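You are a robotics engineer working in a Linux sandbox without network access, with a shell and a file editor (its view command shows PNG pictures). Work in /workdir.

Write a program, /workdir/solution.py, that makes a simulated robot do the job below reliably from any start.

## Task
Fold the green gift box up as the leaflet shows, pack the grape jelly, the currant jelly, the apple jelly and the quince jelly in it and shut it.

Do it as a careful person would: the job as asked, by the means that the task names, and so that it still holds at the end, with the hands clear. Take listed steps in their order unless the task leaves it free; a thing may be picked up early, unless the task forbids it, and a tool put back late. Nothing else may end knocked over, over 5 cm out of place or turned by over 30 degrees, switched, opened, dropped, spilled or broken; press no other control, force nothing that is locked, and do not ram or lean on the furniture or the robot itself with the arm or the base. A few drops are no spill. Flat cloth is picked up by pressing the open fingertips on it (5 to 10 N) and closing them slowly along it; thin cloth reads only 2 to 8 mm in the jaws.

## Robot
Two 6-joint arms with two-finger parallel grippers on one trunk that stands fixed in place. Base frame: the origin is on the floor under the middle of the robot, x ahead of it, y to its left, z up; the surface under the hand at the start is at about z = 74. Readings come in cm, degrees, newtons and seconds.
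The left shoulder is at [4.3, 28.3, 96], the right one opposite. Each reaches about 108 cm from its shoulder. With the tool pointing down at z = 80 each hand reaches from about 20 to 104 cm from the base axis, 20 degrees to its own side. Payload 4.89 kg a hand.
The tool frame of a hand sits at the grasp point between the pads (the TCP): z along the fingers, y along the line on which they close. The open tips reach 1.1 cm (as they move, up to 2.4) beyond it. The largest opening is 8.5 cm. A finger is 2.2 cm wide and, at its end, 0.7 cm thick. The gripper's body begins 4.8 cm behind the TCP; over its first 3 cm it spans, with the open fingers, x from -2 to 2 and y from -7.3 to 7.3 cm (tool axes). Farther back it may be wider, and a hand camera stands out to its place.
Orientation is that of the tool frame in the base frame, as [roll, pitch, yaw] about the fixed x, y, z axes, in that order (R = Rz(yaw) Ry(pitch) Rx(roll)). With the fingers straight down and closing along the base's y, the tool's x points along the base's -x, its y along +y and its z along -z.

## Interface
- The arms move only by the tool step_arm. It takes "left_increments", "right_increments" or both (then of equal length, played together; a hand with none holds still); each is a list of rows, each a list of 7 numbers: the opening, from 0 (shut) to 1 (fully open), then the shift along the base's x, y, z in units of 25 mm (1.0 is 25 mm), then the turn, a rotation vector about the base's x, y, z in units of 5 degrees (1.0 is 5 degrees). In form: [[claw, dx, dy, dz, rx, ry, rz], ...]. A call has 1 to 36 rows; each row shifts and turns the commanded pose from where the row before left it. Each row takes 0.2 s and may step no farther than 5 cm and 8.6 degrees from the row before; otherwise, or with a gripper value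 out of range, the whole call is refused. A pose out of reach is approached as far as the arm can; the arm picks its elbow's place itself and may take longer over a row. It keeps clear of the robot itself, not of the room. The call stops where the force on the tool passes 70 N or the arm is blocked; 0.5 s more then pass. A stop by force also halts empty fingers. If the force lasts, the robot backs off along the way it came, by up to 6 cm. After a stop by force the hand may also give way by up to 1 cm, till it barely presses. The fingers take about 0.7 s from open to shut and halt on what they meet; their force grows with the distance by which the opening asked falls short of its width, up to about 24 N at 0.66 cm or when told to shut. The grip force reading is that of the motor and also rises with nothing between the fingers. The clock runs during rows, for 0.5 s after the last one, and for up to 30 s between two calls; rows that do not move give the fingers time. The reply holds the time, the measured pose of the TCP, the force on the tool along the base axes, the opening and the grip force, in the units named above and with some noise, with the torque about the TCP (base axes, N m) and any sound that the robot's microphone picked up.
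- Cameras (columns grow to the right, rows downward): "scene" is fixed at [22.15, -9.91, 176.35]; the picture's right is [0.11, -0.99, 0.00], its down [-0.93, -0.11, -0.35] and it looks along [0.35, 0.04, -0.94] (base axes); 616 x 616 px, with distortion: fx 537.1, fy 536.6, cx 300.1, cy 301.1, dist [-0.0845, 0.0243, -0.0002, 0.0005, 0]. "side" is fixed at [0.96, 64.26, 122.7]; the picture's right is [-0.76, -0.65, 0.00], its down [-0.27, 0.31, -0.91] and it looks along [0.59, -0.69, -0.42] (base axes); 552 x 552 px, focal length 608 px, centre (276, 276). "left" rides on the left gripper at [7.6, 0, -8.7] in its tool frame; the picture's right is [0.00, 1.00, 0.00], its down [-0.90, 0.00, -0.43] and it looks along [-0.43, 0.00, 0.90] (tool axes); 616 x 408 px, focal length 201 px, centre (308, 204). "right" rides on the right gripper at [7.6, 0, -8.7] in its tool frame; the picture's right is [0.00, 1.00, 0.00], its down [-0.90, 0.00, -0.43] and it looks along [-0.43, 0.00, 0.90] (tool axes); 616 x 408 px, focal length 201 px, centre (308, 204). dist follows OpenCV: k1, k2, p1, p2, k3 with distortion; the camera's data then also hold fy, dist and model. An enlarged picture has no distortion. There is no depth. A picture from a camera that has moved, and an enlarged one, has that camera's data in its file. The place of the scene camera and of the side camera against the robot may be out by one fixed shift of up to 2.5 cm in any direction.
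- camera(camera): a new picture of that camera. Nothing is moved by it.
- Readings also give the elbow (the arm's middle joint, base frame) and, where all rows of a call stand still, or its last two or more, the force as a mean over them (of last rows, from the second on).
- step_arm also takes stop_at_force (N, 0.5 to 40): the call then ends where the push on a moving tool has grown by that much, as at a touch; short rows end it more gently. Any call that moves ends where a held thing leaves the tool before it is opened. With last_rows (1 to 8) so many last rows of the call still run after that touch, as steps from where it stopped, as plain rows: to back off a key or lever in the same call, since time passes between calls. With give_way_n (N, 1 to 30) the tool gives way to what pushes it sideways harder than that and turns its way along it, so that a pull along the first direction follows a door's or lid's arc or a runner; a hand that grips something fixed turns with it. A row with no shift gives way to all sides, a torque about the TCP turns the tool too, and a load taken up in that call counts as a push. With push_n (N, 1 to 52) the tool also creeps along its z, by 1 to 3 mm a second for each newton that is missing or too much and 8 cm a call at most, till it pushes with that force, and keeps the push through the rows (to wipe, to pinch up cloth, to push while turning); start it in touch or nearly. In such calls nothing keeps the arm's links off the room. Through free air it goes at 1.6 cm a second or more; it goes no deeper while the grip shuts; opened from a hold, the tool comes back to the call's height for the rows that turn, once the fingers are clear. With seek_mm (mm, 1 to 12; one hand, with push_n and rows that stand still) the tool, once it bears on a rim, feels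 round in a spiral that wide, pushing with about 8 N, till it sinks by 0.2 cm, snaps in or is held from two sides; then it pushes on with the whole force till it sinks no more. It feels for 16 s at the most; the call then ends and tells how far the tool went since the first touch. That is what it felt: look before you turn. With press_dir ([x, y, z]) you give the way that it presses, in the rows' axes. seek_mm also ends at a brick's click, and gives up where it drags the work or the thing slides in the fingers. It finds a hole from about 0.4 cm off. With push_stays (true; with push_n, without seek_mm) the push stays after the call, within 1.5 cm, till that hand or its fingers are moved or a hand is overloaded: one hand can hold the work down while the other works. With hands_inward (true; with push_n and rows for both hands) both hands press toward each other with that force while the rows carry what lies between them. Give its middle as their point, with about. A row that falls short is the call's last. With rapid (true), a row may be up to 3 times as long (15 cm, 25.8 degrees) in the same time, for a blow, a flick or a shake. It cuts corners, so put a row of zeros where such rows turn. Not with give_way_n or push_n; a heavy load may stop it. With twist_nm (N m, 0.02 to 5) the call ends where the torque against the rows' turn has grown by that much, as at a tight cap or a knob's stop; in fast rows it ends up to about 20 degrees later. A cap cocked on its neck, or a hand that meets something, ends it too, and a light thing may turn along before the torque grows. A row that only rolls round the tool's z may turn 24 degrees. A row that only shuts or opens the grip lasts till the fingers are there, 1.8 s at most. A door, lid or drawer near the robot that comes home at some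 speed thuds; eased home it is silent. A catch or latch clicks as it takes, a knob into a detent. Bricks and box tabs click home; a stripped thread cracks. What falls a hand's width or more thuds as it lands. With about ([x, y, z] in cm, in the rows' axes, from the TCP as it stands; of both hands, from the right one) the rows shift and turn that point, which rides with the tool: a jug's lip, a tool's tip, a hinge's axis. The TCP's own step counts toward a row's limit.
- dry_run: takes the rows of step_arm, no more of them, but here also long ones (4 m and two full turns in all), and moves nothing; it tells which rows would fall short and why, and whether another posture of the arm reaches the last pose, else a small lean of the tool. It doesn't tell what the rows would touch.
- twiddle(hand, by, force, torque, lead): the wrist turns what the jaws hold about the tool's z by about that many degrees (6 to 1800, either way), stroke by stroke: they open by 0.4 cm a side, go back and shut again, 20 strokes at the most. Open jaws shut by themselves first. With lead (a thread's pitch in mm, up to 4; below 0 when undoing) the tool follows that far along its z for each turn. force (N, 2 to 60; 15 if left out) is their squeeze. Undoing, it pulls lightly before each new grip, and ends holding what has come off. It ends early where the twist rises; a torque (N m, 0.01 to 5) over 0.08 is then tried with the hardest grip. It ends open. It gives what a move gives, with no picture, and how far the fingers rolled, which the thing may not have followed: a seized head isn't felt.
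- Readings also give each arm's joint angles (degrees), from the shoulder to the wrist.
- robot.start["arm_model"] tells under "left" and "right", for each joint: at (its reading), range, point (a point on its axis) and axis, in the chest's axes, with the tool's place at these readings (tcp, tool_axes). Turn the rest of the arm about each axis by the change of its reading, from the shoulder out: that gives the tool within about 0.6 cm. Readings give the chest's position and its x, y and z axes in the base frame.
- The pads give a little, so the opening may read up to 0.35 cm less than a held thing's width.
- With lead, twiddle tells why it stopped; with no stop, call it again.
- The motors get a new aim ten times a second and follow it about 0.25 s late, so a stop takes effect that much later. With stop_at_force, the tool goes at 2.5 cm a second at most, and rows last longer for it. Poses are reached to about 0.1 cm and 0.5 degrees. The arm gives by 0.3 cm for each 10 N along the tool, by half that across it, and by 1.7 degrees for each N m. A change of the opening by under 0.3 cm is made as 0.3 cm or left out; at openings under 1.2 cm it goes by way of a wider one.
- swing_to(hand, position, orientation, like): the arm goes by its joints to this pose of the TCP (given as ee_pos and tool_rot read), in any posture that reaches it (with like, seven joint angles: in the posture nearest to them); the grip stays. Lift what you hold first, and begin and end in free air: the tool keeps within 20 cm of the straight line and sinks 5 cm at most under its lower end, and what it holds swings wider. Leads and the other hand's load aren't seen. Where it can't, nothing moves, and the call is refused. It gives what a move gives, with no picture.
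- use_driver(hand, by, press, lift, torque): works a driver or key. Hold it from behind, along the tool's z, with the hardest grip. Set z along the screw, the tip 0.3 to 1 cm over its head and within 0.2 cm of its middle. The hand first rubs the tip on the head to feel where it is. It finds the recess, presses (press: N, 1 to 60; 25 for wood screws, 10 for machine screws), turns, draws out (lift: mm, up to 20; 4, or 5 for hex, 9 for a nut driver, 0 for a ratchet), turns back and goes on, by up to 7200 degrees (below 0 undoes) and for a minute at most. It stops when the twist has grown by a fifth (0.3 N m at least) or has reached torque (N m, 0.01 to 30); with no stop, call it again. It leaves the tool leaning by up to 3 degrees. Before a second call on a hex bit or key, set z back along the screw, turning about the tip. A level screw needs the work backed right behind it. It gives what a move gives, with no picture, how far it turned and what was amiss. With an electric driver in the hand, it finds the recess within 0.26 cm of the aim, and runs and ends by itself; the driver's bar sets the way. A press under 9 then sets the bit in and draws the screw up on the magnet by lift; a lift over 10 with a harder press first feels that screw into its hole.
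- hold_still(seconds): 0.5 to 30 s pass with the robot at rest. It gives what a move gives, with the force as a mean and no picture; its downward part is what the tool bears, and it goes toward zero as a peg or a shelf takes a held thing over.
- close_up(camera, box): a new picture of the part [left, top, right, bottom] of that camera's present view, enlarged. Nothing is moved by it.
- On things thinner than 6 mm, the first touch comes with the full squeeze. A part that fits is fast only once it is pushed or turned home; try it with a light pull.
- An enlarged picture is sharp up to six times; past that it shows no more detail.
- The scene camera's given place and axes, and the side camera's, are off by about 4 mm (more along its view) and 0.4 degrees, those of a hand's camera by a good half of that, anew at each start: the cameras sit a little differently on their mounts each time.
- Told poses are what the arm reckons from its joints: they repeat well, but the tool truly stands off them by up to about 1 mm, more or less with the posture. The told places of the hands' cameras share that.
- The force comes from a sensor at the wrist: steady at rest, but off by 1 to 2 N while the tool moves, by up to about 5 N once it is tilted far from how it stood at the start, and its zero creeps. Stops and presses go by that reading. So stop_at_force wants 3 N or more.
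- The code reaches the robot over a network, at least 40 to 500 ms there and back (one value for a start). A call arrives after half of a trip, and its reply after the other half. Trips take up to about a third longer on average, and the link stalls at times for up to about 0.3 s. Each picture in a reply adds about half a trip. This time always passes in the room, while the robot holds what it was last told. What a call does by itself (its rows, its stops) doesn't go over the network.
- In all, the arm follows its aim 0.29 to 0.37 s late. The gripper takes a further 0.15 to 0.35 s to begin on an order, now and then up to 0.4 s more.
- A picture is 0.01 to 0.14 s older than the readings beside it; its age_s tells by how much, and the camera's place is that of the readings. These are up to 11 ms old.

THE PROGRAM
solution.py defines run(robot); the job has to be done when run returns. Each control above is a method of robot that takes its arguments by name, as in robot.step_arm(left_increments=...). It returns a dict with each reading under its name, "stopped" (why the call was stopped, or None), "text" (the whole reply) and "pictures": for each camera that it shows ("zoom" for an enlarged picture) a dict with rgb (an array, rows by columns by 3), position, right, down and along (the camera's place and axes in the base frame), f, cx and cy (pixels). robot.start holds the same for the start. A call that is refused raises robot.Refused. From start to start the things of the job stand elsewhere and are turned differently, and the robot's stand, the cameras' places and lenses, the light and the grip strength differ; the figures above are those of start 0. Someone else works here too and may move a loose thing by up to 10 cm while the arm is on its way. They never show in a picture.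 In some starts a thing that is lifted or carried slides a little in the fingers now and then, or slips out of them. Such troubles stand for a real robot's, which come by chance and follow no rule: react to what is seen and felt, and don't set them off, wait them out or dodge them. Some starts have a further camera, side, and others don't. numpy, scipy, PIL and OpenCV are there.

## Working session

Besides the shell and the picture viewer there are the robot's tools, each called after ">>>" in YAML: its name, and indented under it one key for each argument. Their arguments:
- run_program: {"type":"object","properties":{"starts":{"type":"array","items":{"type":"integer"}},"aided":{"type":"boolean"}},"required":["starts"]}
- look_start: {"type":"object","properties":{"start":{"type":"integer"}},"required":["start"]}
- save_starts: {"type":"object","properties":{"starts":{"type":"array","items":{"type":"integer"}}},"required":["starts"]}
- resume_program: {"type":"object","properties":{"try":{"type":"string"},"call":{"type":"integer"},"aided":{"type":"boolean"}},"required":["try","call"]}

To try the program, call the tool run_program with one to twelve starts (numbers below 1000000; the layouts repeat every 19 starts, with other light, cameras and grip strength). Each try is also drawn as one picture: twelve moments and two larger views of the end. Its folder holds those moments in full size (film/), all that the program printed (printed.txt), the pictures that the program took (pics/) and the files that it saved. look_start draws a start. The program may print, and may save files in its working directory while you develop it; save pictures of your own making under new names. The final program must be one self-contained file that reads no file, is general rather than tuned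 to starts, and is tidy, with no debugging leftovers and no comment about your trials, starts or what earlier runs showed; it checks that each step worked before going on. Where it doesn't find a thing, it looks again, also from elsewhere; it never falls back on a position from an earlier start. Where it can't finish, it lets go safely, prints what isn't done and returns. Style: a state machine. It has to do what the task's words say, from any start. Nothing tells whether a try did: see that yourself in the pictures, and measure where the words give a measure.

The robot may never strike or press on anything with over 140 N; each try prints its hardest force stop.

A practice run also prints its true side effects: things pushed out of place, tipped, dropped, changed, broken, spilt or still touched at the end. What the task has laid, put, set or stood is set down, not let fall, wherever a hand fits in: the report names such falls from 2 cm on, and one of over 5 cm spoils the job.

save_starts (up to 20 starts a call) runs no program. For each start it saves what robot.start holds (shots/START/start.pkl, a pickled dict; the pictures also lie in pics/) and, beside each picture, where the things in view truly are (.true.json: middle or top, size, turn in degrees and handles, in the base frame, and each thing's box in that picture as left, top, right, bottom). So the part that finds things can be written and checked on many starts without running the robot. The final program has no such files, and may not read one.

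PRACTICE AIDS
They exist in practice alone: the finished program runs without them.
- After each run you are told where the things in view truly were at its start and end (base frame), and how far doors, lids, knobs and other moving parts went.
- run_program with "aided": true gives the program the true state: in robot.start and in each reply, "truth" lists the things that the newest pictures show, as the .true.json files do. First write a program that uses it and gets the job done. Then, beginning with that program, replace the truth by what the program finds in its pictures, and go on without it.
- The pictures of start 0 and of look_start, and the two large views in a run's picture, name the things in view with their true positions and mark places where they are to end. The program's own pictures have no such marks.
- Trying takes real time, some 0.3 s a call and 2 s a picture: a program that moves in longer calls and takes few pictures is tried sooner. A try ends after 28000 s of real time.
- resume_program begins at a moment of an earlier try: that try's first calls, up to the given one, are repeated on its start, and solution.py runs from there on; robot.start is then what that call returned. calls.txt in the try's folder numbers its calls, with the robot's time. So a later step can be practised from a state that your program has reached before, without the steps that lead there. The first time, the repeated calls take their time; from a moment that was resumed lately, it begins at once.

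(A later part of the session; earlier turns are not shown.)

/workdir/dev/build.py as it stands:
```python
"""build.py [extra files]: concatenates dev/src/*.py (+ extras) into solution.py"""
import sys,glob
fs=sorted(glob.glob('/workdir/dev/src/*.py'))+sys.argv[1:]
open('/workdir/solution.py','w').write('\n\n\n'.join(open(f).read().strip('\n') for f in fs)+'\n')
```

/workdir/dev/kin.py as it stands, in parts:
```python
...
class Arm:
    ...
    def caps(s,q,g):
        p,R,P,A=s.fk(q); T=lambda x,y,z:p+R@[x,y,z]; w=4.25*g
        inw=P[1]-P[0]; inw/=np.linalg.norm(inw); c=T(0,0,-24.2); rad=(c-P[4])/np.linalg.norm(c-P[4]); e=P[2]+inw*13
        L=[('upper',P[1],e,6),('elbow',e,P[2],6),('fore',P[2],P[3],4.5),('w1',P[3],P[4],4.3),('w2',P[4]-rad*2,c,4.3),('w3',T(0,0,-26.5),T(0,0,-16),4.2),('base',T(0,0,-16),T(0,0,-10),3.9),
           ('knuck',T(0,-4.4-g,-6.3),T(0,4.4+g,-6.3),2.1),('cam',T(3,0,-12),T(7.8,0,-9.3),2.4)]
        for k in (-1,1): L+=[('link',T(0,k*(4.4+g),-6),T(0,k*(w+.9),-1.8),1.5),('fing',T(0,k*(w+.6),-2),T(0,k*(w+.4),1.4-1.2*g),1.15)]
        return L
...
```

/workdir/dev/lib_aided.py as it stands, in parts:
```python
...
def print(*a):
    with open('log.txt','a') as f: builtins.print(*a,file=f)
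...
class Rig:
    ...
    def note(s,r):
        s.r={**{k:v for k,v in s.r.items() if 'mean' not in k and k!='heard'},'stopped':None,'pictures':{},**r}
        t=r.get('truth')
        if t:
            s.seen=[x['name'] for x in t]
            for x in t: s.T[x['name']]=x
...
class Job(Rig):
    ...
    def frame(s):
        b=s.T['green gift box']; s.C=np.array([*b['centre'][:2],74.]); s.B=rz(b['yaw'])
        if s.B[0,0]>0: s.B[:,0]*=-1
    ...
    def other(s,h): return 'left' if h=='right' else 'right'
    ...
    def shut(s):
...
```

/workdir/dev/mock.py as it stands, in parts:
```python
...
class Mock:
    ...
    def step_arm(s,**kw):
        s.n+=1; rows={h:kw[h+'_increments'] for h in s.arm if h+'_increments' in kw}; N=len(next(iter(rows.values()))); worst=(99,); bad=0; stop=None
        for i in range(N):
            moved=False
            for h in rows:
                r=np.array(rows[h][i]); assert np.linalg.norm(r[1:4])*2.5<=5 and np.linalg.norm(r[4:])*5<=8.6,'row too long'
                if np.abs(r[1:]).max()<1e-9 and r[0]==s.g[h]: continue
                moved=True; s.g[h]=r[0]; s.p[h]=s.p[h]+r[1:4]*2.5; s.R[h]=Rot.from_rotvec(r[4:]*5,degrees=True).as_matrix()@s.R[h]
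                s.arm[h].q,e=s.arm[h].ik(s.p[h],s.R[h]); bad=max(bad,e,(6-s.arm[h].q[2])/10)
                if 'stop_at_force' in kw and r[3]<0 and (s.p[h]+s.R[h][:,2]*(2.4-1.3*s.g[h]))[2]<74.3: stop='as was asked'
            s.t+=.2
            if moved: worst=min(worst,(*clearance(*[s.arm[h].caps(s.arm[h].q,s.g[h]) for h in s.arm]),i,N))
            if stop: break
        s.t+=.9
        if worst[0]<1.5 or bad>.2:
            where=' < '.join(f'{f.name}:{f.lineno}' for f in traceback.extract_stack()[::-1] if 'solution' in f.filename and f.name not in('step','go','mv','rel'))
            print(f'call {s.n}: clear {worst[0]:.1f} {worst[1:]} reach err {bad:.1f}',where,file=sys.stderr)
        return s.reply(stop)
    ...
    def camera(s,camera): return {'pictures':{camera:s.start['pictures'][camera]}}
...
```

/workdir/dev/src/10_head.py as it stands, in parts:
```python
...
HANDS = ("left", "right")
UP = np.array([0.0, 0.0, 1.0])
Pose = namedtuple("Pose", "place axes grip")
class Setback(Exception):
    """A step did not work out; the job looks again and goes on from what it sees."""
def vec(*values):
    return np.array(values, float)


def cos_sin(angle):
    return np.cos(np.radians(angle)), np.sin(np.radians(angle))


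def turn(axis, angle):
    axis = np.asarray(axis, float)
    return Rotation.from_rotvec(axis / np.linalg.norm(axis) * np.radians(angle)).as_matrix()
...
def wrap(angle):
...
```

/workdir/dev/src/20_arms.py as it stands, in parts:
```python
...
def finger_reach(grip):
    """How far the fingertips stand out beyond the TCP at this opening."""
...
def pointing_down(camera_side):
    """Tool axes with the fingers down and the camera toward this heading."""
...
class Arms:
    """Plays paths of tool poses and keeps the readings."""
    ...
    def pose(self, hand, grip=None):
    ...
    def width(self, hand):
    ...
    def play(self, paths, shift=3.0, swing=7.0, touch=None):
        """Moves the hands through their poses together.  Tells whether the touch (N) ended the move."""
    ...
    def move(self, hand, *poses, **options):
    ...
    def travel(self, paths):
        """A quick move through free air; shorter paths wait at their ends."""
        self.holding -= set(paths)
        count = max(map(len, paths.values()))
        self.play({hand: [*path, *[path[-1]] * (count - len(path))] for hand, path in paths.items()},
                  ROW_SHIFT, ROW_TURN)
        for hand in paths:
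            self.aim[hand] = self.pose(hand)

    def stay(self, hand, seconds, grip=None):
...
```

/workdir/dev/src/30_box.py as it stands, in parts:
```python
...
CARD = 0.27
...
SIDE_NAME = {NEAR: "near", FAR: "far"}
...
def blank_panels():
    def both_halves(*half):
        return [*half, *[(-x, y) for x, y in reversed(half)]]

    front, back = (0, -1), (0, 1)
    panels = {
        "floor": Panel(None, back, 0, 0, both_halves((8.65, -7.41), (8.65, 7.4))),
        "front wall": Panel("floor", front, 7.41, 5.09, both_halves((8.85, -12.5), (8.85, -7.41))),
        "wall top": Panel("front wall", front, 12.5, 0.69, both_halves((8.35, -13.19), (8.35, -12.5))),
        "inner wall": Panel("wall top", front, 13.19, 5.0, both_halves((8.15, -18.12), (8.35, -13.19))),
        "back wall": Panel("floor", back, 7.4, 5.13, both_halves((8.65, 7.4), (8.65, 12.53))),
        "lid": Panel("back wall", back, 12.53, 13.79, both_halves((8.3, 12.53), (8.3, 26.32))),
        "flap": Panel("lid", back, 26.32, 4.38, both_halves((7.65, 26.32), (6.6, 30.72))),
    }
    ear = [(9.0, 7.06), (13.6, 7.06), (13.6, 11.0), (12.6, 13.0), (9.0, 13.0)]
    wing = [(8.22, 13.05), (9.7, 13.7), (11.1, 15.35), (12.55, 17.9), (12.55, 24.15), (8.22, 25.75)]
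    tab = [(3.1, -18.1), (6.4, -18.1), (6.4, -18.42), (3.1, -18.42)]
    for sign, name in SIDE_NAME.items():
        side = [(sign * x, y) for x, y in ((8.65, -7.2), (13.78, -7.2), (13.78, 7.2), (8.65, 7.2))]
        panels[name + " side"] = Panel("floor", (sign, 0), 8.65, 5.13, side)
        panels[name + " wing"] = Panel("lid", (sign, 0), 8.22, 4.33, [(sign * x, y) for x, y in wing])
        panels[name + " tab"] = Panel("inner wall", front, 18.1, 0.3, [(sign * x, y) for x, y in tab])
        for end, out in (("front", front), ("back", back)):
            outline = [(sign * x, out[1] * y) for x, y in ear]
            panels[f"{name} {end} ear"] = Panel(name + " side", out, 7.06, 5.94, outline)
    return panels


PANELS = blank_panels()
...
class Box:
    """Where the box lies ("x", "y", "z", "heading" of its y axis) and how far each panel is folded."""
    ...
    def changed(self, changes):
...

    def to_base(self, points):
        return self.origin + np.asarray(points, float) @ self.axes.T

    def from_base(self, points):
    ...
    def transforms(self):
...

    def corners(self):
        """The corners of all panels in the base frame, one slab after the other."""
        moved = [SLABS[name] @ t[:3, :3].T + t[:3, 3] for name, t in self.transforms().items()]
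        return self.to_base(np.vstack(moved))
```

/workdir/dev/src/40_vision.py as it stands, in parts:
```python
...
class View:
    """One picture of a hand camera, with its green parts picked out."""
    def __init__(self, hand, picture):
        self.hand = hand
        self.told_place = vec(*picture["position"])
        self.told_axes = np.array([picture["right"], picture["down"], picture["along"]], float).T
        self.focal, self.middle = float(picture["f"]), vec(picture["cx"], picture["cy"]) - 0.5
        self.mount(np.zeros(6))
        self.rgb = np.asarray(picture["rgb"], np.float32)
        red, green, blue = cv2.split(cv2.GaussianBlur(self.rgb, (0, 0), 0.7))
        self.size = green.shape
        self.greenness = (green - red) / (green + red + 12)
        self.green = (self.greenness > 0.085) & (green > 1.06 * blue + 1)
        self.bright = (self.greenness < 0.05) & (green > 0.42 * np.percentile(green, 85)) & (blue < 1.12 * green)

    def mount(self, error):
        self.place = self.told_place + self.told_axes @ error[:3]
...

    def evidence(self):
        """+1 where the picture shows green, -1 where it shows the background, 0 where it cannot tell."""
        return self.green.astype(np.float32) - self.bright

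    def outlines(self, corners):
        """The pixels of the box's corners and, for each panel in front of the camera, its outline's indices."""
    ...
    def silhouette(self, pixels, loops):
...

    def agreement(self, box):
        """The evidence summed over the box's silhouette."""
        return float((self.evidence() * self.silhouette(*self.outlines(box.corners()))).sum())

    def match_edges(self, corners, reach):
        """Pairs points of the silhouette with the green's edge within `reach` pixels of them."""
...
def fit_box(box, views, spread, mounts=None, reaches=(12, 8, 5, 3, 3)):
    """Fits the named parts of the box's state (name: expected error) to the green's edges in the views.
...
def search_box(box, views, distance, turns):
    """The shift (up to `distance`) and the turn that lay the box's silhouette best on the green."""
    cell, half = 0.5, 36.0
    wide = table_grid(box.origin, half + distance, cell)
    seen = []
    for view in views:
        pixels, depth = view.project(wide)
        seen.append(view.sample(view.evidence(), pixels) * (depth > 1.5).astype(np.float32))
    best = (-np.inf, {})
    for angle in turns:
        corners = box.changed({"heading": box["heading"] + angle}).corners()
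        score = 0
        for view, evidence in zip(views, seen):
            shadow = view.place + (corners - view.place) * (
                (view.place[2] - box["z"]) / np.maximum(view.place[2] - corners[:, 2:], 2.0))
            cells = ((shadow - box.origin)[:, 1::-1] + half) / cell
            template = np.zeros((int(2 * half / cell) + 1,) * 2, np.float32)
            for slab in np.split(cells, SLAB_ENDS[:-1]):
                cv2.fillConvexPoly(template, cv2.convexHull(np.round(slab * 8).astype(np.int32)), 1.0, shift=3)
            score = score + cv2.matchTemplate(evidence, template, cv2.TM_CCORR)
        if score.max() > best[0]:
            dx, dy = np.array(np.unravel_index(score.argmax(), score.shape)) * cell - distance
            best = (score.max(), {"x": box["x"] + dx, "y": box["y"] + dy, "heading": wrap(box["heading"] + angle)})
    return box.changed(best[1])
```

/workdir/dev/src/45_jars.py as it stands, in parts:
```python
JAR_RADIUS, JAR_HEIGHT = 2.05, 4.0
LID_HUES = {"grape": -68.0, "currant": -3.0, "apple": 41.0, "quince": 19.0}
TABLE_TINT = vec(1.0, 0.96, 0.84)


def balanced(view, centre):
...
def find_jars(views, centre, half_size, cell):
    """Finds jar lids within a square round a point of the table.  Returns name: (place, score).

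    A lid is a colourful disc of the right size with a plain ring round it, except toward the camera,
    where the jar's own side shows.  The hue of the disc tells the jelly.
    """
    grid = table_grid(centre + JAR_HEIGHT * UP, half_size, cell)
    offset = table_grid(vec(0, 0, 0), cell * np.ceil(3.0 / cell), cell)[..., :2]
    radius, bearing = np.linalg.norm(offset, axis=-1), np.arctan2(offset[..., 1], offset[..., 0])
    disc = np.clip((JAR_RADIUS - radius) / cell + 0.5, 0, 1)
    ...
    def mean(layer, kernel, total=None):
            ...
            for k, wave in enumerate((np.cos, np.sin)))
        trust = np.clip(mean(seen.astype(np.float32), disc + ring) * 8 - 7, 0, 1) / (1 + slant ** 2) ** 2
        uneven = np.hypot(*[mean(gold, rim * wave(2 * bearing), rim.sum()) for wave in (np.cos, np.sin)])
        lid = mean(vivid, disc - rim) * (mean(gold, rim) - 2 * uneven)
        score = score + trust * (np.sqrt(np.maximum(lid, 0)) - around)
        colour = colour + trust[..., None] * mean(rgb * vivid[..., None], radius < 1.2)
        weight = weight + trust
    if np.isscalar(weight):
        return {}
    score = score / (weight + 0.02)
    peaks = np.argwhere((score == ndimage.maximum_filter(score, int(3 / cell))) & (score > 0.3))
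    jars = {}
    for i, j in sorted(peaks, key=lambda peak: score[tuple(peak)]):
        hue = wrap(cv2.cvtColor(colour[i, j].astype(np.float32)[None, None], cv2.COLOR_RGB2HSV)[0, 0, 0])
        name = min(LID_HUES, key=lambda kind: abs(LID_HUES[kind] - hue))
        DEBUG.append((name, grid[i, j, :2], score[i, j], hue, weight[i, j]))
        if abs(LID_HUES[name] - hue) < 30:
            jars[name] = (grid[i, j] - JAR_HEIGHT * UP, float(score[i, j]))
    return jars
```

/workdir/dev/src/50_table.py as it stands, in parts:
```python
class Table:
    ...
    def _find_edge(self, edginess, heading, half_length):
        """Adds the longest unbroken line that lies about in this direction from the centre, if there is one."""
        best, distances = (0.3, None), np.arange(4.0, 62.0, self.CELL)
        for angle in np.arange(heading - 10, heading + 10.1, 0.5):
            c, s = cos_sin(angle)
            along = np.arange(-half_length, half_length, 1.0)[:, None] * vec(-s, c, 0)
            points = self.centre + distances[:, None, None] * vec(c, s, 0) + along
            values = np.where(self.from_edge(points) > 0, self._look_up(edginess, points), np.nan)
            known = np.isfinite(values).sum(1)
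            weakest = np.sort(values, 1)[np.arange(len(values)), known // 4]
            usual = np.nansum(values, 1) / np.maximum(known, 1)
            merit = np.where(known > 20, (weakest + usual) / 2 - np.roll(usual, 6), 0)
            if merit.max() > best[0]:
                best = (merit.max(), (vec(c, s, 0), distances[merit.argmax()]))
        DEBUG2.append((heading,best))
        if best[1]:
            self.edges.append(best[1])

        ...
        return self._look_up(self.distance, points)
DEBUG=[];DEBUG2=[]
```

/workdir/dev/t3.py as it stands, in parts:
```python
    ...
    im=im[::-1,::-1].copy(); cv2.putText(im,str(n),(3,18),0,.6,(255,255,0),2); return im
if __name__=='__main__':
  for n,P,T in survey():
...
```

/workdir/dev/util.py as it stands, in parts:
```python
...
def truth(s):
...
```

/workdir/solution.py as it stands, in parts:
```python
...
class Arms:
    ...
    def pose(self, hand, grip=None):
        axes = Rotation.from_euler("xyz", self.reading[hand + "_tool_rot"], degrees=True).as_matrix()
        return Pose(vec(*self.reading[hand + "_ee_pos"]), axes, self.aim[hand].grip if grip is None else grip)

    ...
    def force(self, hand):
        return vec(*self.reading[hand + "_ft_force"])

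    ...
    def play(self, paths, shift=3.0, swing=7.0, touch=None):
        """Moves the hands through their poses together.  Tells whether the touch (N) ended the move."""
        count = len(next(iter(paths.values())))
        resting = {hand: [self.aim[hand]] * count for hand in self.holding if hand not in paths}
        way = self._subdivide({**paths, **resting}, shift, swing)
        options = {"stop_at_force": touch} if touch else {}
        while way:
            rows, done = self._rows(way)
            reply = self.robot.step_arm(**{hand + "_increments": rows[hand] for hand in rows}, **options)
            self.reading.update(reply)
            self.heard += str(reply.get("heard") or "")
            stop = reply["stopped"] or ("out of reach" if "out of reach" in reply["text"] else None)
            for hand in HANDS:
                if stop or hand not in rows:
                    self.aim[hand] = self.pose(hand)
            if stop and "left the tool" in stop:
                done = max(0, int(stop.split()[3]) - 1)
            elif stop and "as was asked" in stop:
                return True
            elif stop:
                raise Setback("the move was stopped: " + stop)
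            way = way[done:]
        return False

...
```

```bash
cd /workdir/dev/src && python - <<'EOF'
import re
# ---- box: forward kinematics helper
s=open('30_box.py').read()
s=s.replace('''    def corners(self):
        """The corners''','''    def point(self, name, x, y):
        """Where this point of the flat blank's underside is now, in the box frame."""
        return (self.transforms()[name] @ vec(x, y, 0, 1))[:3]

    def corners(self):
        """The corners''')
open('30_box.py','w').write(s)

# ---- vision: locate
s=open('40_vision.py').read()
s=s.replace('''        self.bright = (self.greenness < 0.05) & (green > 0.42 * np.percentile(green, 85)) & (blue < 1.12 * green)
''','''        self.bright = (self.greenness < 0.05) & (green > 0.42 * np.percentile(green, 85)) & (blue < 1.12 * green)
        self.evidence = self.green.astype(np.float32) - self.bright  # for the box +1, against it -1
''')
s=s.replace('''    def evidence(self):
        """+1 where the picture shows green, -1 where it shows the background, 0 where it cannot tell."""
        return self.green.astype(np.float32) - self.bright

''','')
s=s.replace('''    def agreement(self, box):
        """The evidence summed over the box's silhouette."""
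        return float((self.evidence() * self.silhouette(*self.outlines(box.corners()))).sum())

''','')
s=s.replace('view.evidence()','view.evidence')
s+='''

def agreement(box, views):
    """The evidence summed over the box's silhouettes."""
    corners = box.corners()
    return sum(float(view.evidence[view.silhouette(*view.outlines(corners)) > 0].sum()) for view in views)


def locate_box(box, views, doubtful):
    """The box as the views show it.  It may have been moved, and the doubtful panels may be at any angle."""
    def scan(guess, name):
        angles = np.arange(-60.0 if "ear" in name else 0.0, 121.0, 6.0)
        options = [guess.changed({name: angle}) for angle in (guess[name], *angles)]
        return max(options, key=lambda option: agreement(option, views) - 1.5 * abs(option[name] - box[name]))

    def refine(guess):
        spread = {"x": 1.0, "y": 1.0, "heading": 3.0, **{name: 3.0 for name in PANELS if abs(box[name]) > 5}}
        guess = fit_box(guess, views, {"x": 1.0, "y": 1.0, "heading": 3.0}, reaches=(14, 9, 6))[0]
        for name in doubtful:
            guess = scan(guess, name)
        return fit_box(guess, views, {**spread, **dict.fromkeys(doubtful, 6.0)}, reaches=(8, 5, 3, 3))[0]

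    guesses = [box]
    moved = search_box(box, views, 13.0, range(-30, 31, 5))
    if moved.apart(box) > 1.5:
        guesses.append(moved)
    return max(map(refine, guesses), key=lambda guess: agreement(guess, views))
'''
open('40_vision.py','w').write(s)

s=open('30_box.py').read()
s=s.replace('''    def to_base(self, points):''','''    def apart(self, other):
        """By how much the two places differ, a turn counting with its effect on the floor's corners."""
        return np.linalg.norm(self.origin - other.origin) + 0.2 * abs(wrap(self["heading"] - other["heading"]))

    def to_base(self, points):''')
open('30_box.py','w').write(s)

s=open('45_jars.py').read()
s=s[:s.index("    jars = {}\n")]+'''    jars = []
    for i, j in peaks:
        hue = wrap(cv2.cvtColor(colour[i, j].astype(np.float32)[None, None], cv2.COLOR_RGB2HSV)[0, 0, 0])
        name = min(LID_HUES, key=lambda kind: abs(LID_HUES[kind] - hue))
        if abs(LID_HUES[name] - hue) < 30:
            jars.append(Jar(name, grid[i, j] - JAR_HEIGHT * UP, float(score[i, j])))
    return sorted(jars, key=lambda jar: -jar.score)
'''
s=s.replace('TABLE_TINT = vec(1.0, 0.96, 0.84)\n','TABLE_TINT = vec(1.0, 0.96, 0.84)\nJar = namedtuple("Jar", "name place score")\n')
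s=s.replace('Returns name: (place, score).','The best come first.').replace('        return {}\n','        return []\n')
open('45_jars.py','w').write(s)
s=open('50_table.py').read()
s=s.replace("        DEBUG2.append((heading,best))\n","").replace("DEBUG=[];DEBUG2=[]","")
open('50_table.py','w').write(s)
s=open('20_arms.py').read()
s=s.replace('''        count = max(map(len, paths.values()))
        self.play({hand: [*path''','''        count = max(map(len, paths.values())) + 2
        self.play({hand: [*path''')
open('20_arms.py','w').write(s)
EOF
cat > 60_bench.py <<'EOF'
# --------------------------------------------------------------------------- moves at the box

HALF_FINGER = 1.1
SURVEY_STATIONS = (
    {"left": Pose(vec(58, 20, 110), pointing_down(180), 1.0), "right": Pose(vec(58, -24, 110), pointing_down(180), 1.0)},
    {"left": Pose(vec(72, 22, 108), pointing_down(90), 1.0), "right": Pose(vec(72, -30, 108), pointing_down(-90), 1.0)})


def require(condition, trouble):
    if not condition:
        raise Setback(trouble)


def camera_turn(axes):
    """How far the hand's camera is turned away from facing the robot."""
    return np.degrees(np.arctan2(-axes[1, 0], -axes[0, 0]))


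class Bench:
    """What the robot knows of the table, and the looks and moves that the job's steps are made of."""

    def __init__(self, robot):
        self.robot, self.arms = robot, Arms(robot)
        self.mounts = {hand: np.zeros(6) for hand in HANDS}
        self.box = self.table = None
        self.jars = {}  # name: place

    # ---- poses

    @property
    def hands(self):
        """The hand on the side of the box's front and the hand on the side of its lid."""
        return HANDS if self.box.axes[1, 1] < 0 else HANDS[::-1]

    def tool(self, camera=0.0, lean=0.0):
        """Tool axes with the camera toward this heading of the box frame and the wrist leaning to the lid."""
        local = self.box.axes @ turn((-1, 0, 0), lean) @ pointing_down(camera)
        return np.stack([local[:, 0], np.cross(local[:, 2], local[:, 0]), local[:, 2]], 1)

    def at(self, point, axes, grip=0.0):
        """The pose with the fingertips at this point of the box frame."""
        return Pose(self.box.to_base(point) - axes[:, 2] * finger_reach(grip), axes, grip)

    def bearing(self, point, side, camera, lean, depth=0.0):
        """The pose in which the shut fingers, from this side along y, bear the point `depth` above their tips."""
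        c, s = cos_sin(lean)
        return self.at(point + depth * vec(0, -s, -c) + side * HALF_FINGER * vec(0, c, -s), self.tool(camera, lean))

    def shifted(self, pose, by):
        return pose._replace(place=pose.place + self.box.axes @ by)

    def tip(self, hand):
        return self.box.from_base(self.arms.tip(hand))

    def force(self, hand):
        return self.arms.force(hand) @ self.box.axes

    # ---- moves

    def free_height(self):
        return max(8.0, self.box.corners()[:, 2].max() - self.box["z"] + 2.5)

    def raised(self, pose, height=None):
        tip = pose.place[2] + pose.axes[2, 2] * finger_reach(pose.grip) - self.box["z"]
        return pose._replace(place=pose.place + UP * max(0.0, (height or self.free_height()) - tip))

    def route(self, hand, goal, *via):
        """Up, across to above the goal and down to it.  Wide turns go by way of the camera facing the robot."""
        start, end = self.raised(self.arms.pose(hand)), self.raised(goal)
        turns = camera_turn(start.axes), camera_turn(end.axes)
        if abs(turns[0] - turns[1]) > 120 and not via:
            via = [Pose((start.place + end.place) / 2, pointing_down(180 + np.mean(turns)), goal.grip)]
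        return [start, *map(self.raised, via), end, goal]

    def go(self, goals):
        self.arms.travel({hand: self.route(hand, goal) for hand, goal in goals.items()})

    def shift(self, hand, by, **options):
        return self.arms.move(hand, self.shifted(self.arms.aim[hand], by), **options)

    def ease(self, hand, *poses):
        """A slow move on which the hand should meet nothing."""
        require(not self.arms.move(hand, *poses, touch=8.0), "something is in the hand's way")

    def land(self, hand, point, axes, grip=0.0):
        """From above, sets the fingertips down on the surface that is at this point."""
        point = vec(*point)
        self.arms.holding.discard(hand)
        touched = self.arms.move(hand, self.at(point + 0.7 * UP, axes, grip), touch=4.0) or self.arms.move(
            hand, self.at(point - 0.8 * UP, axes, grip), touch=4.0, shift=0.4)
        require(touched and abs(self.tip(hand)[2] - point[2]) < 0.7, "the fingers did not land where expected")

    def press(self, hand, force):
        """Presses down with this force and keeps it up while the other hand works."""
        for _ in range(3):
            missing = force - self.force(hand)[2]
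            if abs(missing) < 0.12 * force + 1:
                break
            self.shift(hand, missing * vec(0.0065, 0, -1 / 34), shift=0.5)
        self.arms.holding.add(hand)

    # ---- looks

    def shoot(self, hands=HANDS):
        views = [View(hand, self.robot.camera(camera=hand)["pictures"][hand]) for hand in hands]
        for view in views:
            view.mount(self.mounts[view.hand])
        return views

    def observe(self, expected=None):
        """Looks from where the hands are.  Panels with an expected angle may turn out to be at any other."""
        views = self.shoot()
        self.box = locate_box(self.box.changed(expected or {}), views, list(expected or ()))
        return views

    def confirm(self):
        """Makes sure that the box has stayed in its place while the hands were on their way."""
        before = self.box
        self.observe()
        require(self.box.apart(before) < 1.5, "the box has been moved")

    def park(self, front=(0, -16), lid=(0, 16)):
        goals = {}
        for hand, spot in zip(self.hands, (front, lid)):
            goals[hand] = self.at((*spot, max(12.0, self.free_height())), self.tool())
            goals[hand].place[0] = min(goals[hand].place[0], 82.0)
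        self.go(goals)

    def look(self, expected=None, **spots):
        """Takes the hands off the box and looks at it from above, once more if it is not where it was."""
        self.box = self.box.changed(expected or {})
        for _ in range(3):
            before = self.box
            self.park(**spots)
            views = self.observe({name: self.box[name] for name in expected or ()})
            if self.box.apart(before) < 4.0:
                break
        return views
EOF
cat > 70_folds.py <<'EOF'
# -------------------------------------------------------------------------------------- folding

def posed(panel, x, y, angles):
    """Where a point of the flat blank's underside comes to lie with the panels at these angles."""
    return Box(angles).point(panel, x, y)


def steps(start, end, step):
    return np.linspace(start, end, int(np.ceil(abs(end - start) / step)) + 1)[1:]


class Folder(Bench):
    """The folds.  Card springs back to about 0.6 of its deepest fold, so panels are folded well past upright."""

    DWELL = 7.0  # seconds for which a fold is held so that its crease sets

    def beyond_edge(self, name, along, distance, height):
        """The point this far outward of a flat-lying panel's crease, at this place along the crease."""
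        panel = PANELS[name]
        out = vec(*panel.out, 0)
        return out * (panel.hinge + distance) + along * vec(abs(out[1]), abs(out[0]), 0) + height * UP

    def edge_spot(self, name, along, height=0.0):
        reach = PANELS[name].length * cos_sin(np.clip(self.box[name], 0, 90))[0]
        return self.beyond_edge(name, along, reach + HALF_FINGER + 0.7, height)

    def lift_panel(self, hand, holder, name, along, axes, push):
        """Presses the fingertips against a panel's edge and carries it round its crease by friction."""
        out, begin = vec(*PANELS[name].out, 0), float(np.clip(self.box[name], 0, 90))
        self.land(hand, self.edge_spot(name, along), axes)
        self.press(holder, 50.0)
        self.shift(hand, -1.1 * out - 0.08 * UP, shift=0.3)
        for _ in range(3):
            missing = push * np.clip(1.2 - begin / 40, 0, 1) - self.force(hand) @ out
            if missing < 3:
                break
            self.shift(hand, (-out - 0.4 * max(0.0, -out[0]) * UP) * missing / 30, shift=0.2)
        start = self.shifted(self.arms.aim[hand], UP * self.force(hand)[2] / 30)
        radius = PANELS[name].length - self.force(hand) @ out / 30

        def edge(angle):
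            c, s = cos_sin(angle)
            return out * (radius * c + CARD / 2 * s) + UP * (radius * s - CARD / 2 * c)

        parts = vec(3, 6, 10, 14, 19, 25, 32, 40, 48, 57, 66, 75, 85, 95) / 95
        self.arms.move(hand, *[self.shifted(start, edge(begin + part * (95 - begin)) - edge(begin)) for part in parts])

    def fold_over(self, hand, name, along, angle, radius):
        """Folds a raised panel inward to this angle, pushing on its outer face, and lets it spring back."""
        length, axes = PANELS[name].length, self.tool()

        def outside(distance, height):
            return self.at(self.beyond_edge(name, along, distance + HALF_FINGER, height), axes)

        def on_face(fold):
            c, s = cos_sin(fold)
            return outside(radius * c + CARD / 2 * s, CARD / 2 + radius * s - CARD / 2 * c)

        self.arms.move(hand, outside(0, length + 1.2), outside(length + 0.5, length + 1.2),
                       outside(length + 0.5, 0.4 * length), outside(0.7 * length, 0.4 * length),
                       *map(on_face, steps(54, angle, 11)), shift=2.0)
        self.arms.stay(hand, self.DWELL)
        self.arms.move(hand, *map(on_face, steps(angle, 85, 17)), outside(0.7, length + 1), outside(0, 8), shift=2.0)

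    def fold_side(self, sign, effort):
        front, lid = self.hands
        name = SIDE_NAME[sign] + " side"
        self.go({front: self.at(self.edge_spot(name, -1.5, 8.0), self.tool()),
                 lid: self.at((-2 * sign, 3.5, 8.0), self.tool(0, 30))})
        self.confirm()
        self.hold_floor(lid, -2 * sign, 1.5, 30)
        if self.box[name] < 50:
            self.lift_panel(front, lid, name, -1.5, self.tool(), 26.0 + 3 * effort)
        else:
            self.press(lid, 30.0)
        self.fold_over(front, name, -3.5, 166.0, 3.8)

    def hold_floor(self, hand, x, y, lean, force=None):
        self.arms.move(hand, self.at((x, y, 5.0), self.tool(0, lean)))
        self.land(hand, (x, y, CARD), self.tool(0, lean))
        if force:
            self.press(hand, force)

    def fold_ears(self, end, signs):
        """Sweeps the ears at the front (end -1) or back (end 1) round their upright creases into the box."""
        hand, holder = self.hands if end < 0 else self.hands[::-1]

        def behind(sign, angle, height=1.4):
            c, s = cos_sin(angle)
            along, normal = vec(-sign * s, end * c), vec(sign * c, end * s)
            gap = CARD / 2 + np.abs(normal) @ vec(HALF_FINGER, 1.25)
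            return self.at((*(vec(8.65 * sign, 7.06 * end) + 4.0 * along + gap * normal), height), self.tool())

        self.go({hand: behind(signs[0], -65, 8.0), holder: self.at((0, -3 * end, 8.0), self.tool(0, -30 * end))})
        self.confirm()
        self.hold_floor(holder, 0, -3 * end, -30 * end, 20.0)
        for sign in signs:
            self.arms.move(hand, behind(sign, -65, 8.0), shift=4.0)
            self.ease(hand, behind(sign, -65))
            self.arms.move(hand, *[behind(sign, angle) for angle in steps(-65, 155, 13)])
            self.arms.stay(hand, self.DWELL)
            self.arms.move(hand, *[behind(sign, angle) for angle in steps(155, 75, 16)], behind(sign, 75, 8.0))

    def pinch(self, hand, above, point, axes, thickness):
        """From `above`, straddles a wall and shuts the fingers on it at this point."""
        self.ease(hand, self.at(above, axes, 0.55))
        self.arms.move(hand, self.at(point, axes), shift=0.2)
        self.arms.stay(hand, 0.8)
        require(0.45 * thickness < self.arms.width(hand) < thickness + 0.4, "the fingers missed the wall")

    def unpinch(self, hand):
        self.arms.holding.discard(hand)
        self.arms.move(hand, *[self.arms.pose(hand, 0.45)] * 4)

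    def slip_under(self, hand, pose, side):
        """Brings the leaning fingers down outside a lifted edge and then in under it."""
        self.arms.move(hand, self.shifted(pose, (0, 2.5 * side, 4.0)))
        self.ease(hand, self.shifted(pose, (0, 2.5 * side, 0.3)), pose)

    def raise_front(self):
        """Tips the blank up by its near side, gets a finger under the front panels and creases the front wall."""
        front, lid = self.hands

        def under(angle):
            end = posed("inner wall", 4.7, -18.41, {"front wall": angle})
            return self.bearing(end, -1, 90, -np.clip(85 - angle, 8, 35), 1.5)

        axes = self.tool(90, 15)
        self.go({front: self.at((4.7, -21, 8.0), self.tool(90, -35)), lid: self.at((9.3, 3.5, 8.0), axes, 0.55)})
        self.confirm()
        self.pinch(lid, (9.3, 3.5, 1.9), (8.65, 3.5, 1.9), axes, CARD)
        self.shift(lid, 4.5 * UP, shift=1.0)
        self.arms.holding.add(lid)
        self.slip_under(front, under(13.5), -1)
        require(self.arms.width(lid) > 0.45 * CARD, "the box slipped out of the fingers")
        self.arms.move(lid, self.at((8.65, 3.5, 1.9), axes), shift=0.7, touch=10.0)
        self.press(lid, 15.0)
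        self.arms.move(front, *map(under, steps(13.5, 84, 4.5)))
        self.arms.stay(front, 4.0)
        self.arms.move(front, *map(under, steps(84, 38, 10)), self.shifted(under(38), (0, -2.5, 0)))
        self.unpinch(lid)

    def lock_front(self):
        """Rolls the inner wall over the ears, pushes its tabs to their slots and presses them home."""
        front, lid = self.hands

        def against(wall, fold):
            angles = {"front wall": wall, "wall top": min(fold, 90), "inner wall": max(fold - 90, 0)}
            if wall + fold <= 90:
                return self.bearing(posed("inner wall", 0, -18.16, angles), -1, -90, 0, 1.8)
            point = posed("inner wall", 0, -13.19 - np.interp(fold, (80, 150), (3.6, 4.2)), angles)
            return self.bearing(point, np.clip((wall + fold - 180) / 5, -1, 1), -90, 0)

        wall, fold = self.box["front wall"], max(0.0, self.box["wall top"] + self.box["inner wall"])
        first = against(wall - 7, fold)
        self.go({front: self.raised(first), lid: self.at((0, 5, 8.0), self.tool(0, 33))})
        self.confirm()
        self.hold_floor(lid, 0, 5, 33, 45.0)
        self.arms.move(front, first, *[against(angle, fold) for angle in steps(wall - 7, 90, 5)],
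                       *[against(90, angle) for angle in steps(fold, 155, 5)])
        low = self.tool(-90, 14)
        self.arms.move(front, self.at((0, -3.6, 1.1), self.tool(-90, 7)), self.at((0, -3.75, 0.5), low))
        self.arms.move(front, self.at((0, -6.15, 0.98), low), shift=0.2)
        for _ in range(5):
            if self.tip(front)[1] < -5.8 or self.force(front)[1] > 26:
                break
            self.shift(front, (0, -0.25, 0.05))
        self.arms.move(front, self.at((0, -4.6, 1.2), low), self.at((0, -4.6, 7.0), low),
                       self.at((0, -7.05, 7.0), self.tool(-90)))
        self.arms.heard = ""
        self.arms.move(front, self.at((0, -7.05, 5.9), self.tool(-90)), self.at((0, -7.05, 5.3), self.tool(-90)), shift=0.3)
        self.press(front, 22.0)
        self.shift(front, 2.5 * UP)

    def raise_back(self):
        """Tips the tray by its front wall, gets a finger under the lid's end and creases the back wall."""
        front, lid = self.hands

        def under(angle):
            end = posed("flap", 0, 30.65, {"back wall": angle})
            return self.bearing(end, 1, -90, np.clip(85 - angle, 8, 35), 1.5)

        self.go({front: self.at((0, -7.06, 8.0), self.tool(), 0.55), lid: self.at((0, 33, 8.0), self.tool(-90, 35))})
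        self.confirm()
        self.pinch(front, (0, -7.06, 2.6), (0, -7.06, 2.0), self.tool(), 0.96)
        level, foot = self.arms.aim[front], self.box.to_base((0, -7.55, 0))

        def tipped(angle):
            swing = turn(np.cross(self.box.axes[:, 1], UP), angle)
            return Pose(foot + swing @ (level.place - foot), swing @ level.axes, 0.0)

        self.arms.move(front, tipped(3.5), tipped(7.0))
        self.arms.holding.add(front)
        self.slip_under(lid, under(6.3), 1)
        self.arms.move(front, tipped(3.5), level)
        self.press(front, 10.0)
        self.arms.move(lid, *map(under, steps(6.3, 92, 4.3)))
        self.arms.stay(lid, 3.0)
        self.arms.move(lid, *map(under, steps(92, 30, 10)), self.shifted(under(30), (0, 4, 0)))
        self.unpinch(front)

    def over_lid(self, angle):
        """The pose from which the front hand bears on the lid's inner face with the back wall at this angle."""
        c, s = cos_sin(angle)
        return self.at((0, 7.4 + 10.5 * c - 0.6 * s, CARD / 2 + 10.5 * s + 0.6 * c), self.tool(0, -30))

    def press_lid_flat(self):
        """Presses the lid down on the table; the light tray tips up for it."""
        front, lid = self.hands
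        self.go({lid: self.at((0, 36, self.free_height()), self.tool()), front: self.at((0, 4, 14.0), self.tool(0, -30))})
        self.confirm()
        self.arms.move(front, *map(self.over_lid, (70, 60, 50, 40, 30, 20, 10, 5)))
        self.land(front, (0, 17.9, CARD), self.tool(0, -30))
        self.press(front, 10.0)
        self.box = Box(self.box.state, resting_on="lid")

    def release_lid(self):
        front, lid = self.hands
        self.go({lid: self.at((6, 36, 12.0), self.tool())})
        self.arms.holding.discard(front)
        self.arms.move(front, *map(self.over_lid, (*steps(0, 48, 4), 60, 70)), self.at((0, 6, 17.0), self.tool(0, -30)))
        self.arms.stay(front, 1.4)
        self.box = Box(self.box.state)

    def fold_flap(self, effort):
        """Creases the flap only lightly: sprung against the inner wall, it is what will hold the lid shut."""
        front, lid = self.hands
        self.go({lid: self.at(self.edge_spot("flap", 0, 8.0), self.tool(90))})
        self.observe()
        self.lift_panel(lid, front, "flap", 0, self.tool(90), 24.0 + 3 * effort)
        self.arms.stay(lid, 2.0)
        self.shift(lid, 1.5 * UP, shift=0.5)
        self.shift(lid, (0, 2, 3))

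    def fold_wing(self, sign, effort):
        front, lid = self.hands
        name = SIDE_NAME[sign] + " wing"
        self.arms.travel({lid: self.route(lid, self.at(self.edge_spot(name, 21.5, 8.0), self.tool()),
                                          self.at((self.tip(lid)[0], 29, 8.0), self.tool()),
                                          self.at((12 * sign, 29, 8.0), self.tool()))})
        self.observe()
        if self.box[name] < 50:
            self.lift_panel(lid, front, name, 21.5, self.tool(), 24.0 + 3 * effort)
        self.fold_over(lid, name, 23.0, 161.0, 3.2)

    def shut_lid(self):
        """One hand backs the box while the other swings the lid over; then the flap is tucked in under way."""
        front, lid = self.hands

        def behind(wall, fold):
            angles = {"back wall": wall, "lid": fold}
            if wall + fold <= 90:
                return self.bearing(posed("lid", 0, 26.3, angles), 1, 90, np.clip(85 - wall - fold, 10, 35), 2.0)
            radius = np.interp(wall + fold, (120, 150, 166, 180), (11.5, 7, 7, 10))
            return self.bearing(posed("lid", 0, 12.53 + radius, angles), 1, 90, 10)

        def tucking(fold, flap, radius):
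            point = posed("flap", 0, 26.32 + radius, {"back wall": 90, "lid": fold, "flap": flap})
            return self.bearing(point, -1, -90, -10)

        wall, fold = self.box["back wall"], max(0.0, self.box["lid"])
        backing, first = self.tool(-90, -25), behind(wall - 8, fold)
        outside = self.shifted(first, (0, 5, 0))
        self.go({front: self.at((0, -10.5, 8.0), backing), lid: self.raised(outside)})
        self.confirm()
        self.ease(front, self.at((0, -10.5, 1.5), backing))
        self.arms.move(front, self.at((0, -8.6, 1.5), backing))
        self.arms.holding.add(front)
        self.ease(lid, outside)
        self.arms.move(lid, first, *[behind(angle, fold) for angle in steps(wall - 8, 90, 5)],
                       *[behind(90, angle) for angle in steps(fold, 64, 5)])
        self.arms.holding = {lid}
        ready = tucking(64, 40, 3.5)
        self.arms.move(front, self.at((0, -12, 2), backing), self.at((0, -12, 11), backing),
                       self.shifted(ready, (0, -1, 1)), ready,
                       *[tucking(64, flap, np.interp(flap, (50, 108), (3.5, 3))) for flap in steps(40, 108, 10)])
        parts = steps(0, 1, 1 / 6)
        self.arms.play({lid: [behind(90, 64 + 12 * part) for part in parts],
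                        front: [tucking(64 + 12 * part, 108 - 2 * part, 3 - 0.8 * part) for part in parts]})
        self.shift(front, (0, -2, 0.5))
        self.shift(front, (0, -6, 4))
        self.arms.move(lid, *[behind(90, angle) for angle in steps(76, 90, 3)])
        self.arms.stay(lid, 5.0)
        self.shift(lid, UP, shift=0.3)
        self.shift(lid, 4 * UP, shift=1.0)
EOF
```

```text
(no output)
```

```bash
cd /workdir/dev && cat > mock2.py <<'EOF'
"""kinematic dry run of the folds over a grid of box poses: reach and arm-arm clearance"""
import sys,pickle,traceback; sys.path.insert(0,'/workdir/dev'); sys.path.insert(0,'/workdir')
import numpy as np
from scipy.spatial.transform import Rotation as Rot
import kin; from util import truth
import solution as S
def rod(v):
    a=np.sqrt(v@v)
    if a<1e-12: return np.eye(3)
    x,y,z=v/a; K=np.array([[0,-z,y],[z,0,-x],[-y,x,0]]); return np.eye(3)+np.sin(a)*K+(1-np.cos(a))*K@K
class Arm(kin.Arm):
    def fk(s,q):
        R=np.eye(3); t=np.zeros(3); P=np.zeros((6,3)); A=np.zeros((6,3))
        for i in range(6):
            P[i]=R@s.p[i]+t; A[i]=R@s.a[i]; Ri=rod(s.a[i]*np.radians(q[i]-s.q0[i])); t=t+R@(s.p[i]-Ri@s.p[i]); R=R@Ri
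        return R@s.tcp+t,R@s.R,P,A
    def ik(s,p,R,q=None):
        q=s.q.copy()
        for it in range(25):
            pp,RR,P,A=s.fk(q); D=R@RR.T; e=np.r_[p-pp,10*np.array([D[2,1]-D[1,2],D[0,2]-D[2,0],D[1,0]-D[0,1]])]
            if np.linalg.norm(e)<.1: break
            J=np.r_[np.cross(A,pp-P).T,20*A.T]
            d=np.degrees(np.linalg.solve(J.T@J+.5*np.eye(6),J.T@e)); q=np.clip(q+d*min(1,15/np.abs(d).max()),s.lim[:,0],s.lim[:,1])
        return q,np.linalg.norm(e)
def pack(L): return [n for n,*_ in L],np.array([a for _,a,b,r in L]),np.array([b for _,a,b,r in L]),np.array([r for *_,r in L])
TT=np.linspace(0,1,9)[:,None,None]
def oneway(A,B):
    X=(A[1]+(A[2]-A[1])*TT)[:,:,None]; d=B[2]-B[1]; u=np.clip(((X-B[1])*d).sum(-1)/(d*d).sum(-1),0,1)
    return np.linalg.norm(X-B[1]-u[...,None]*d,axis=-1).min(0)-A[3][:,None]-B[3]
def clearance(A,B):
    D=np.minimum(oneway(A,B),oneway(B,A).T); i,j=np.unravel_index(D.argmin(),D.shape); return D[i,j],A[0][i],B[0][j]
START=truth(9)[0]
class Mock:
    class Refused(Exception): pass
    def __init__(s):
        s.start=dict(START); s.arm={h:Arm(s.start,h) for h in S.HANDS}
        s.p={h:np.array(s.start[h+'_ee_pos']) for h in s.arm}; s.R={h:Rot.from_euler('xyz',s.start[h+'_tool_rot'],degrees=True).as_matrix() for h in s.arm}; s.g={h:1. for h in s.arm}; s.n=0; s.t=0
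        s.caps={h:pack(s.arm[h].caps(s.arm[h].q,1)) for h in s.arm}; s.reset()
    def reset(s): s.worst=(99,); s.bad=(0,''); s.elbow=999
    def reply(s,stop=None):
        r={'stopped':stop,'text':'','time':round(s.t,1),'pictures':{}}
        for h in s.arm: r.update({h+'_ee_pos':s.p[h].tolist(),h+'_tool_rot':Rot.from_matrix(s.R[h]).as_euler('xyz',degrees=True).tolist(),h+'_ft_force':[0,0,0],h+'_width':s.g[h]*8.53})
        return r
    def where(s): return '<'.join(f'{f.name}:{f.lineno}' for f in traceback.extract_stack()[::-1] if 'solution' in f.filename and f.name not in('play','go','move','travel','shift','ease'))
    def step_arm(s,**kw):
        s.n+=1; rows={h:kw[h+'_increments'] for h in s.arm if h+'_increments' in kw}; N=len(next(iter(rows.values()))); stop=None; w=None
        for i in range(N):
            moved=False
            for h in rows:
                r=np.array(rows[h][i]); assert np.linalg.norm(r[1:4])*2.5<=5 and np.linalg.norm(r[4:])*5<=8.6,'row too long'
                if 'stop_at_force' in kw: s.t+=max(0,np.linalg.norm(r[1:4])-.2)
                if np.abs(r[1:]).max()<1e-6 and r[0]==s.g[h]: continue
                moved=True; s.g[h]=r[0]; s.p[h]=s.p[h]+r[1:4]*2.5; s.R[h]=rod(np.radians(r[4:]*5))@s.R[h]
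                a=s.arm[h]; a.q,e=a.ik(s.p[h],s.R[h]); s.caps[h]=pack(a.caps(a.q,s.g[h])); e=max(e,(12-a.q[2])/10)
                if e>s.bad[0]: w=w or s.where(); s.bad=(e,h+' '+w)
                if 'stop_at_force' in kw and r[3]<0 and (s.p[h]+s.R[h][:,2]*S.finger_reach(s.g[h]))[2]<74.3: stop='as was asked'
            s.t+=.2
            if moved:
                c=clearance(s.caps['left'],s.caps['right'])
                if c[0]<s.worst[0]: w=w or s.where(); s.worst=(*c,w)
            if stop: break
        s.t+=.9
        return s.reply(stop)
S.require=lambda *a:None
class J(S.Folder):
    out=np.zeros(3)
    def observe(s,expected=None): s.box=s.box.changed(expected or {})
    def press(s,h,f): s.arms.holding.add(h)
    def force(s,h): return 26*s.out
    def lift_panel(s,hand,holder,name,*a):
        s.out=S.vec(*S.PANELS[name].out,0); super().lift_panel(hand,holder,name,*a)
def trial(pose):
    m=Mock(); j=J(m); j.box=S.Box(dict(x=pose[0],y=pose[1],z=74,heading=pose[2])); j.arms.travel({h:[p] for h,p in S.SURVEY_STATIONS[1].items()}); j.park(); out={}
    def done(tag,exp,**k): j.look(exp,**k); out[tag]=(m.worst,m.bad); m.reset()
    m.reset()
    j.fold_side(1,0); done('near',{'near side':90})
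    j.fold_side(-1,0); done('far',{'far side':90})
    j.fold_ears(-1,(-1,1)); done('fe',{'near front ear':90,'far front ear':90},front=(-12,-16))
    j.fold_ears(1,(-1,1)); done('be',{'near back ear':90,'far back ear':90},lid=(-12,16))
    j.raise_front(); done('front',{'front wall':42})
    j.lock_front(); done('lock',{'front wall':90,'wall top':81,'inner wall':98})
    j.raise_back(); done('back',{'back wall':33})
    j.press_lid_flat(); j.fold_flap(0); j.observe({'flap':54}); j.fold_wing(-1,0); j.observe({'far wing':94}); j.fold_wing(1,0); j.observe({'near wing':94}); j.release_lid(); done('lid',{})
    j.shut_lid(); done('shut',{'back wall':90,'lid':90})
    return pose,out,m.n,m.t
if __name__=='__main__':
    if len(sys.argv)>2:
        p,out,n,t=trial([float(x) for x in sys.argv[1:4]])
        for k,(w,b) in out.items(): print(k,f'{w[0]:.1f}',w[1:],f'{b[0]:.1f}',b[1] if b[0]>.2 else '')
        print(n,t)
    else:
        import multiprocessing as mp
        G=[(x,y,h+d) for h in (-90,90) for d in (-20,0,20) for x in (52,60,68,74,80) for y in (-20,-10,0,10,20)]
        pickle.dump(mp.Pool(2).map(trial,G),open('/tmp/grid.pkl','wb'))
EOF
python build.py && time OMP_NUM_THREADS=1 python mock2.py 68 -3 -90
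```

```text
near 2.0 ('knuck', 'cam', 'fold_over:809<fold_side:826') 0.1 
far 1.8 ('cam', 'knuck', 'fold_over:809<fold_side:826') 0.1 
fe 2.1 ('knuck', 'knuck', 'fold_ears:850') 0.1 
be 2.1 ('knuck', 'knuck', 'fold_ears:850') 0.1 
front 6.0 ('cam', 'w3', 'raise_front:888') 0.1 
lock 1.3 ('base', 'knuck', 'lock_front:912') 0.1 
back 2.6 ('w3', 'cam', 'raise_back:947') 0.1 
lid 1.2 ('cam', 'knuck', 'lift_panel:796<fold_wing:993') 0.1 
shut 5.4 ('base', 'base', 'shut_lid:1028') 0.1 
140 433.3118728692671
real	0m1.830s
user	0m1.661s
sys	0m0.064s
```

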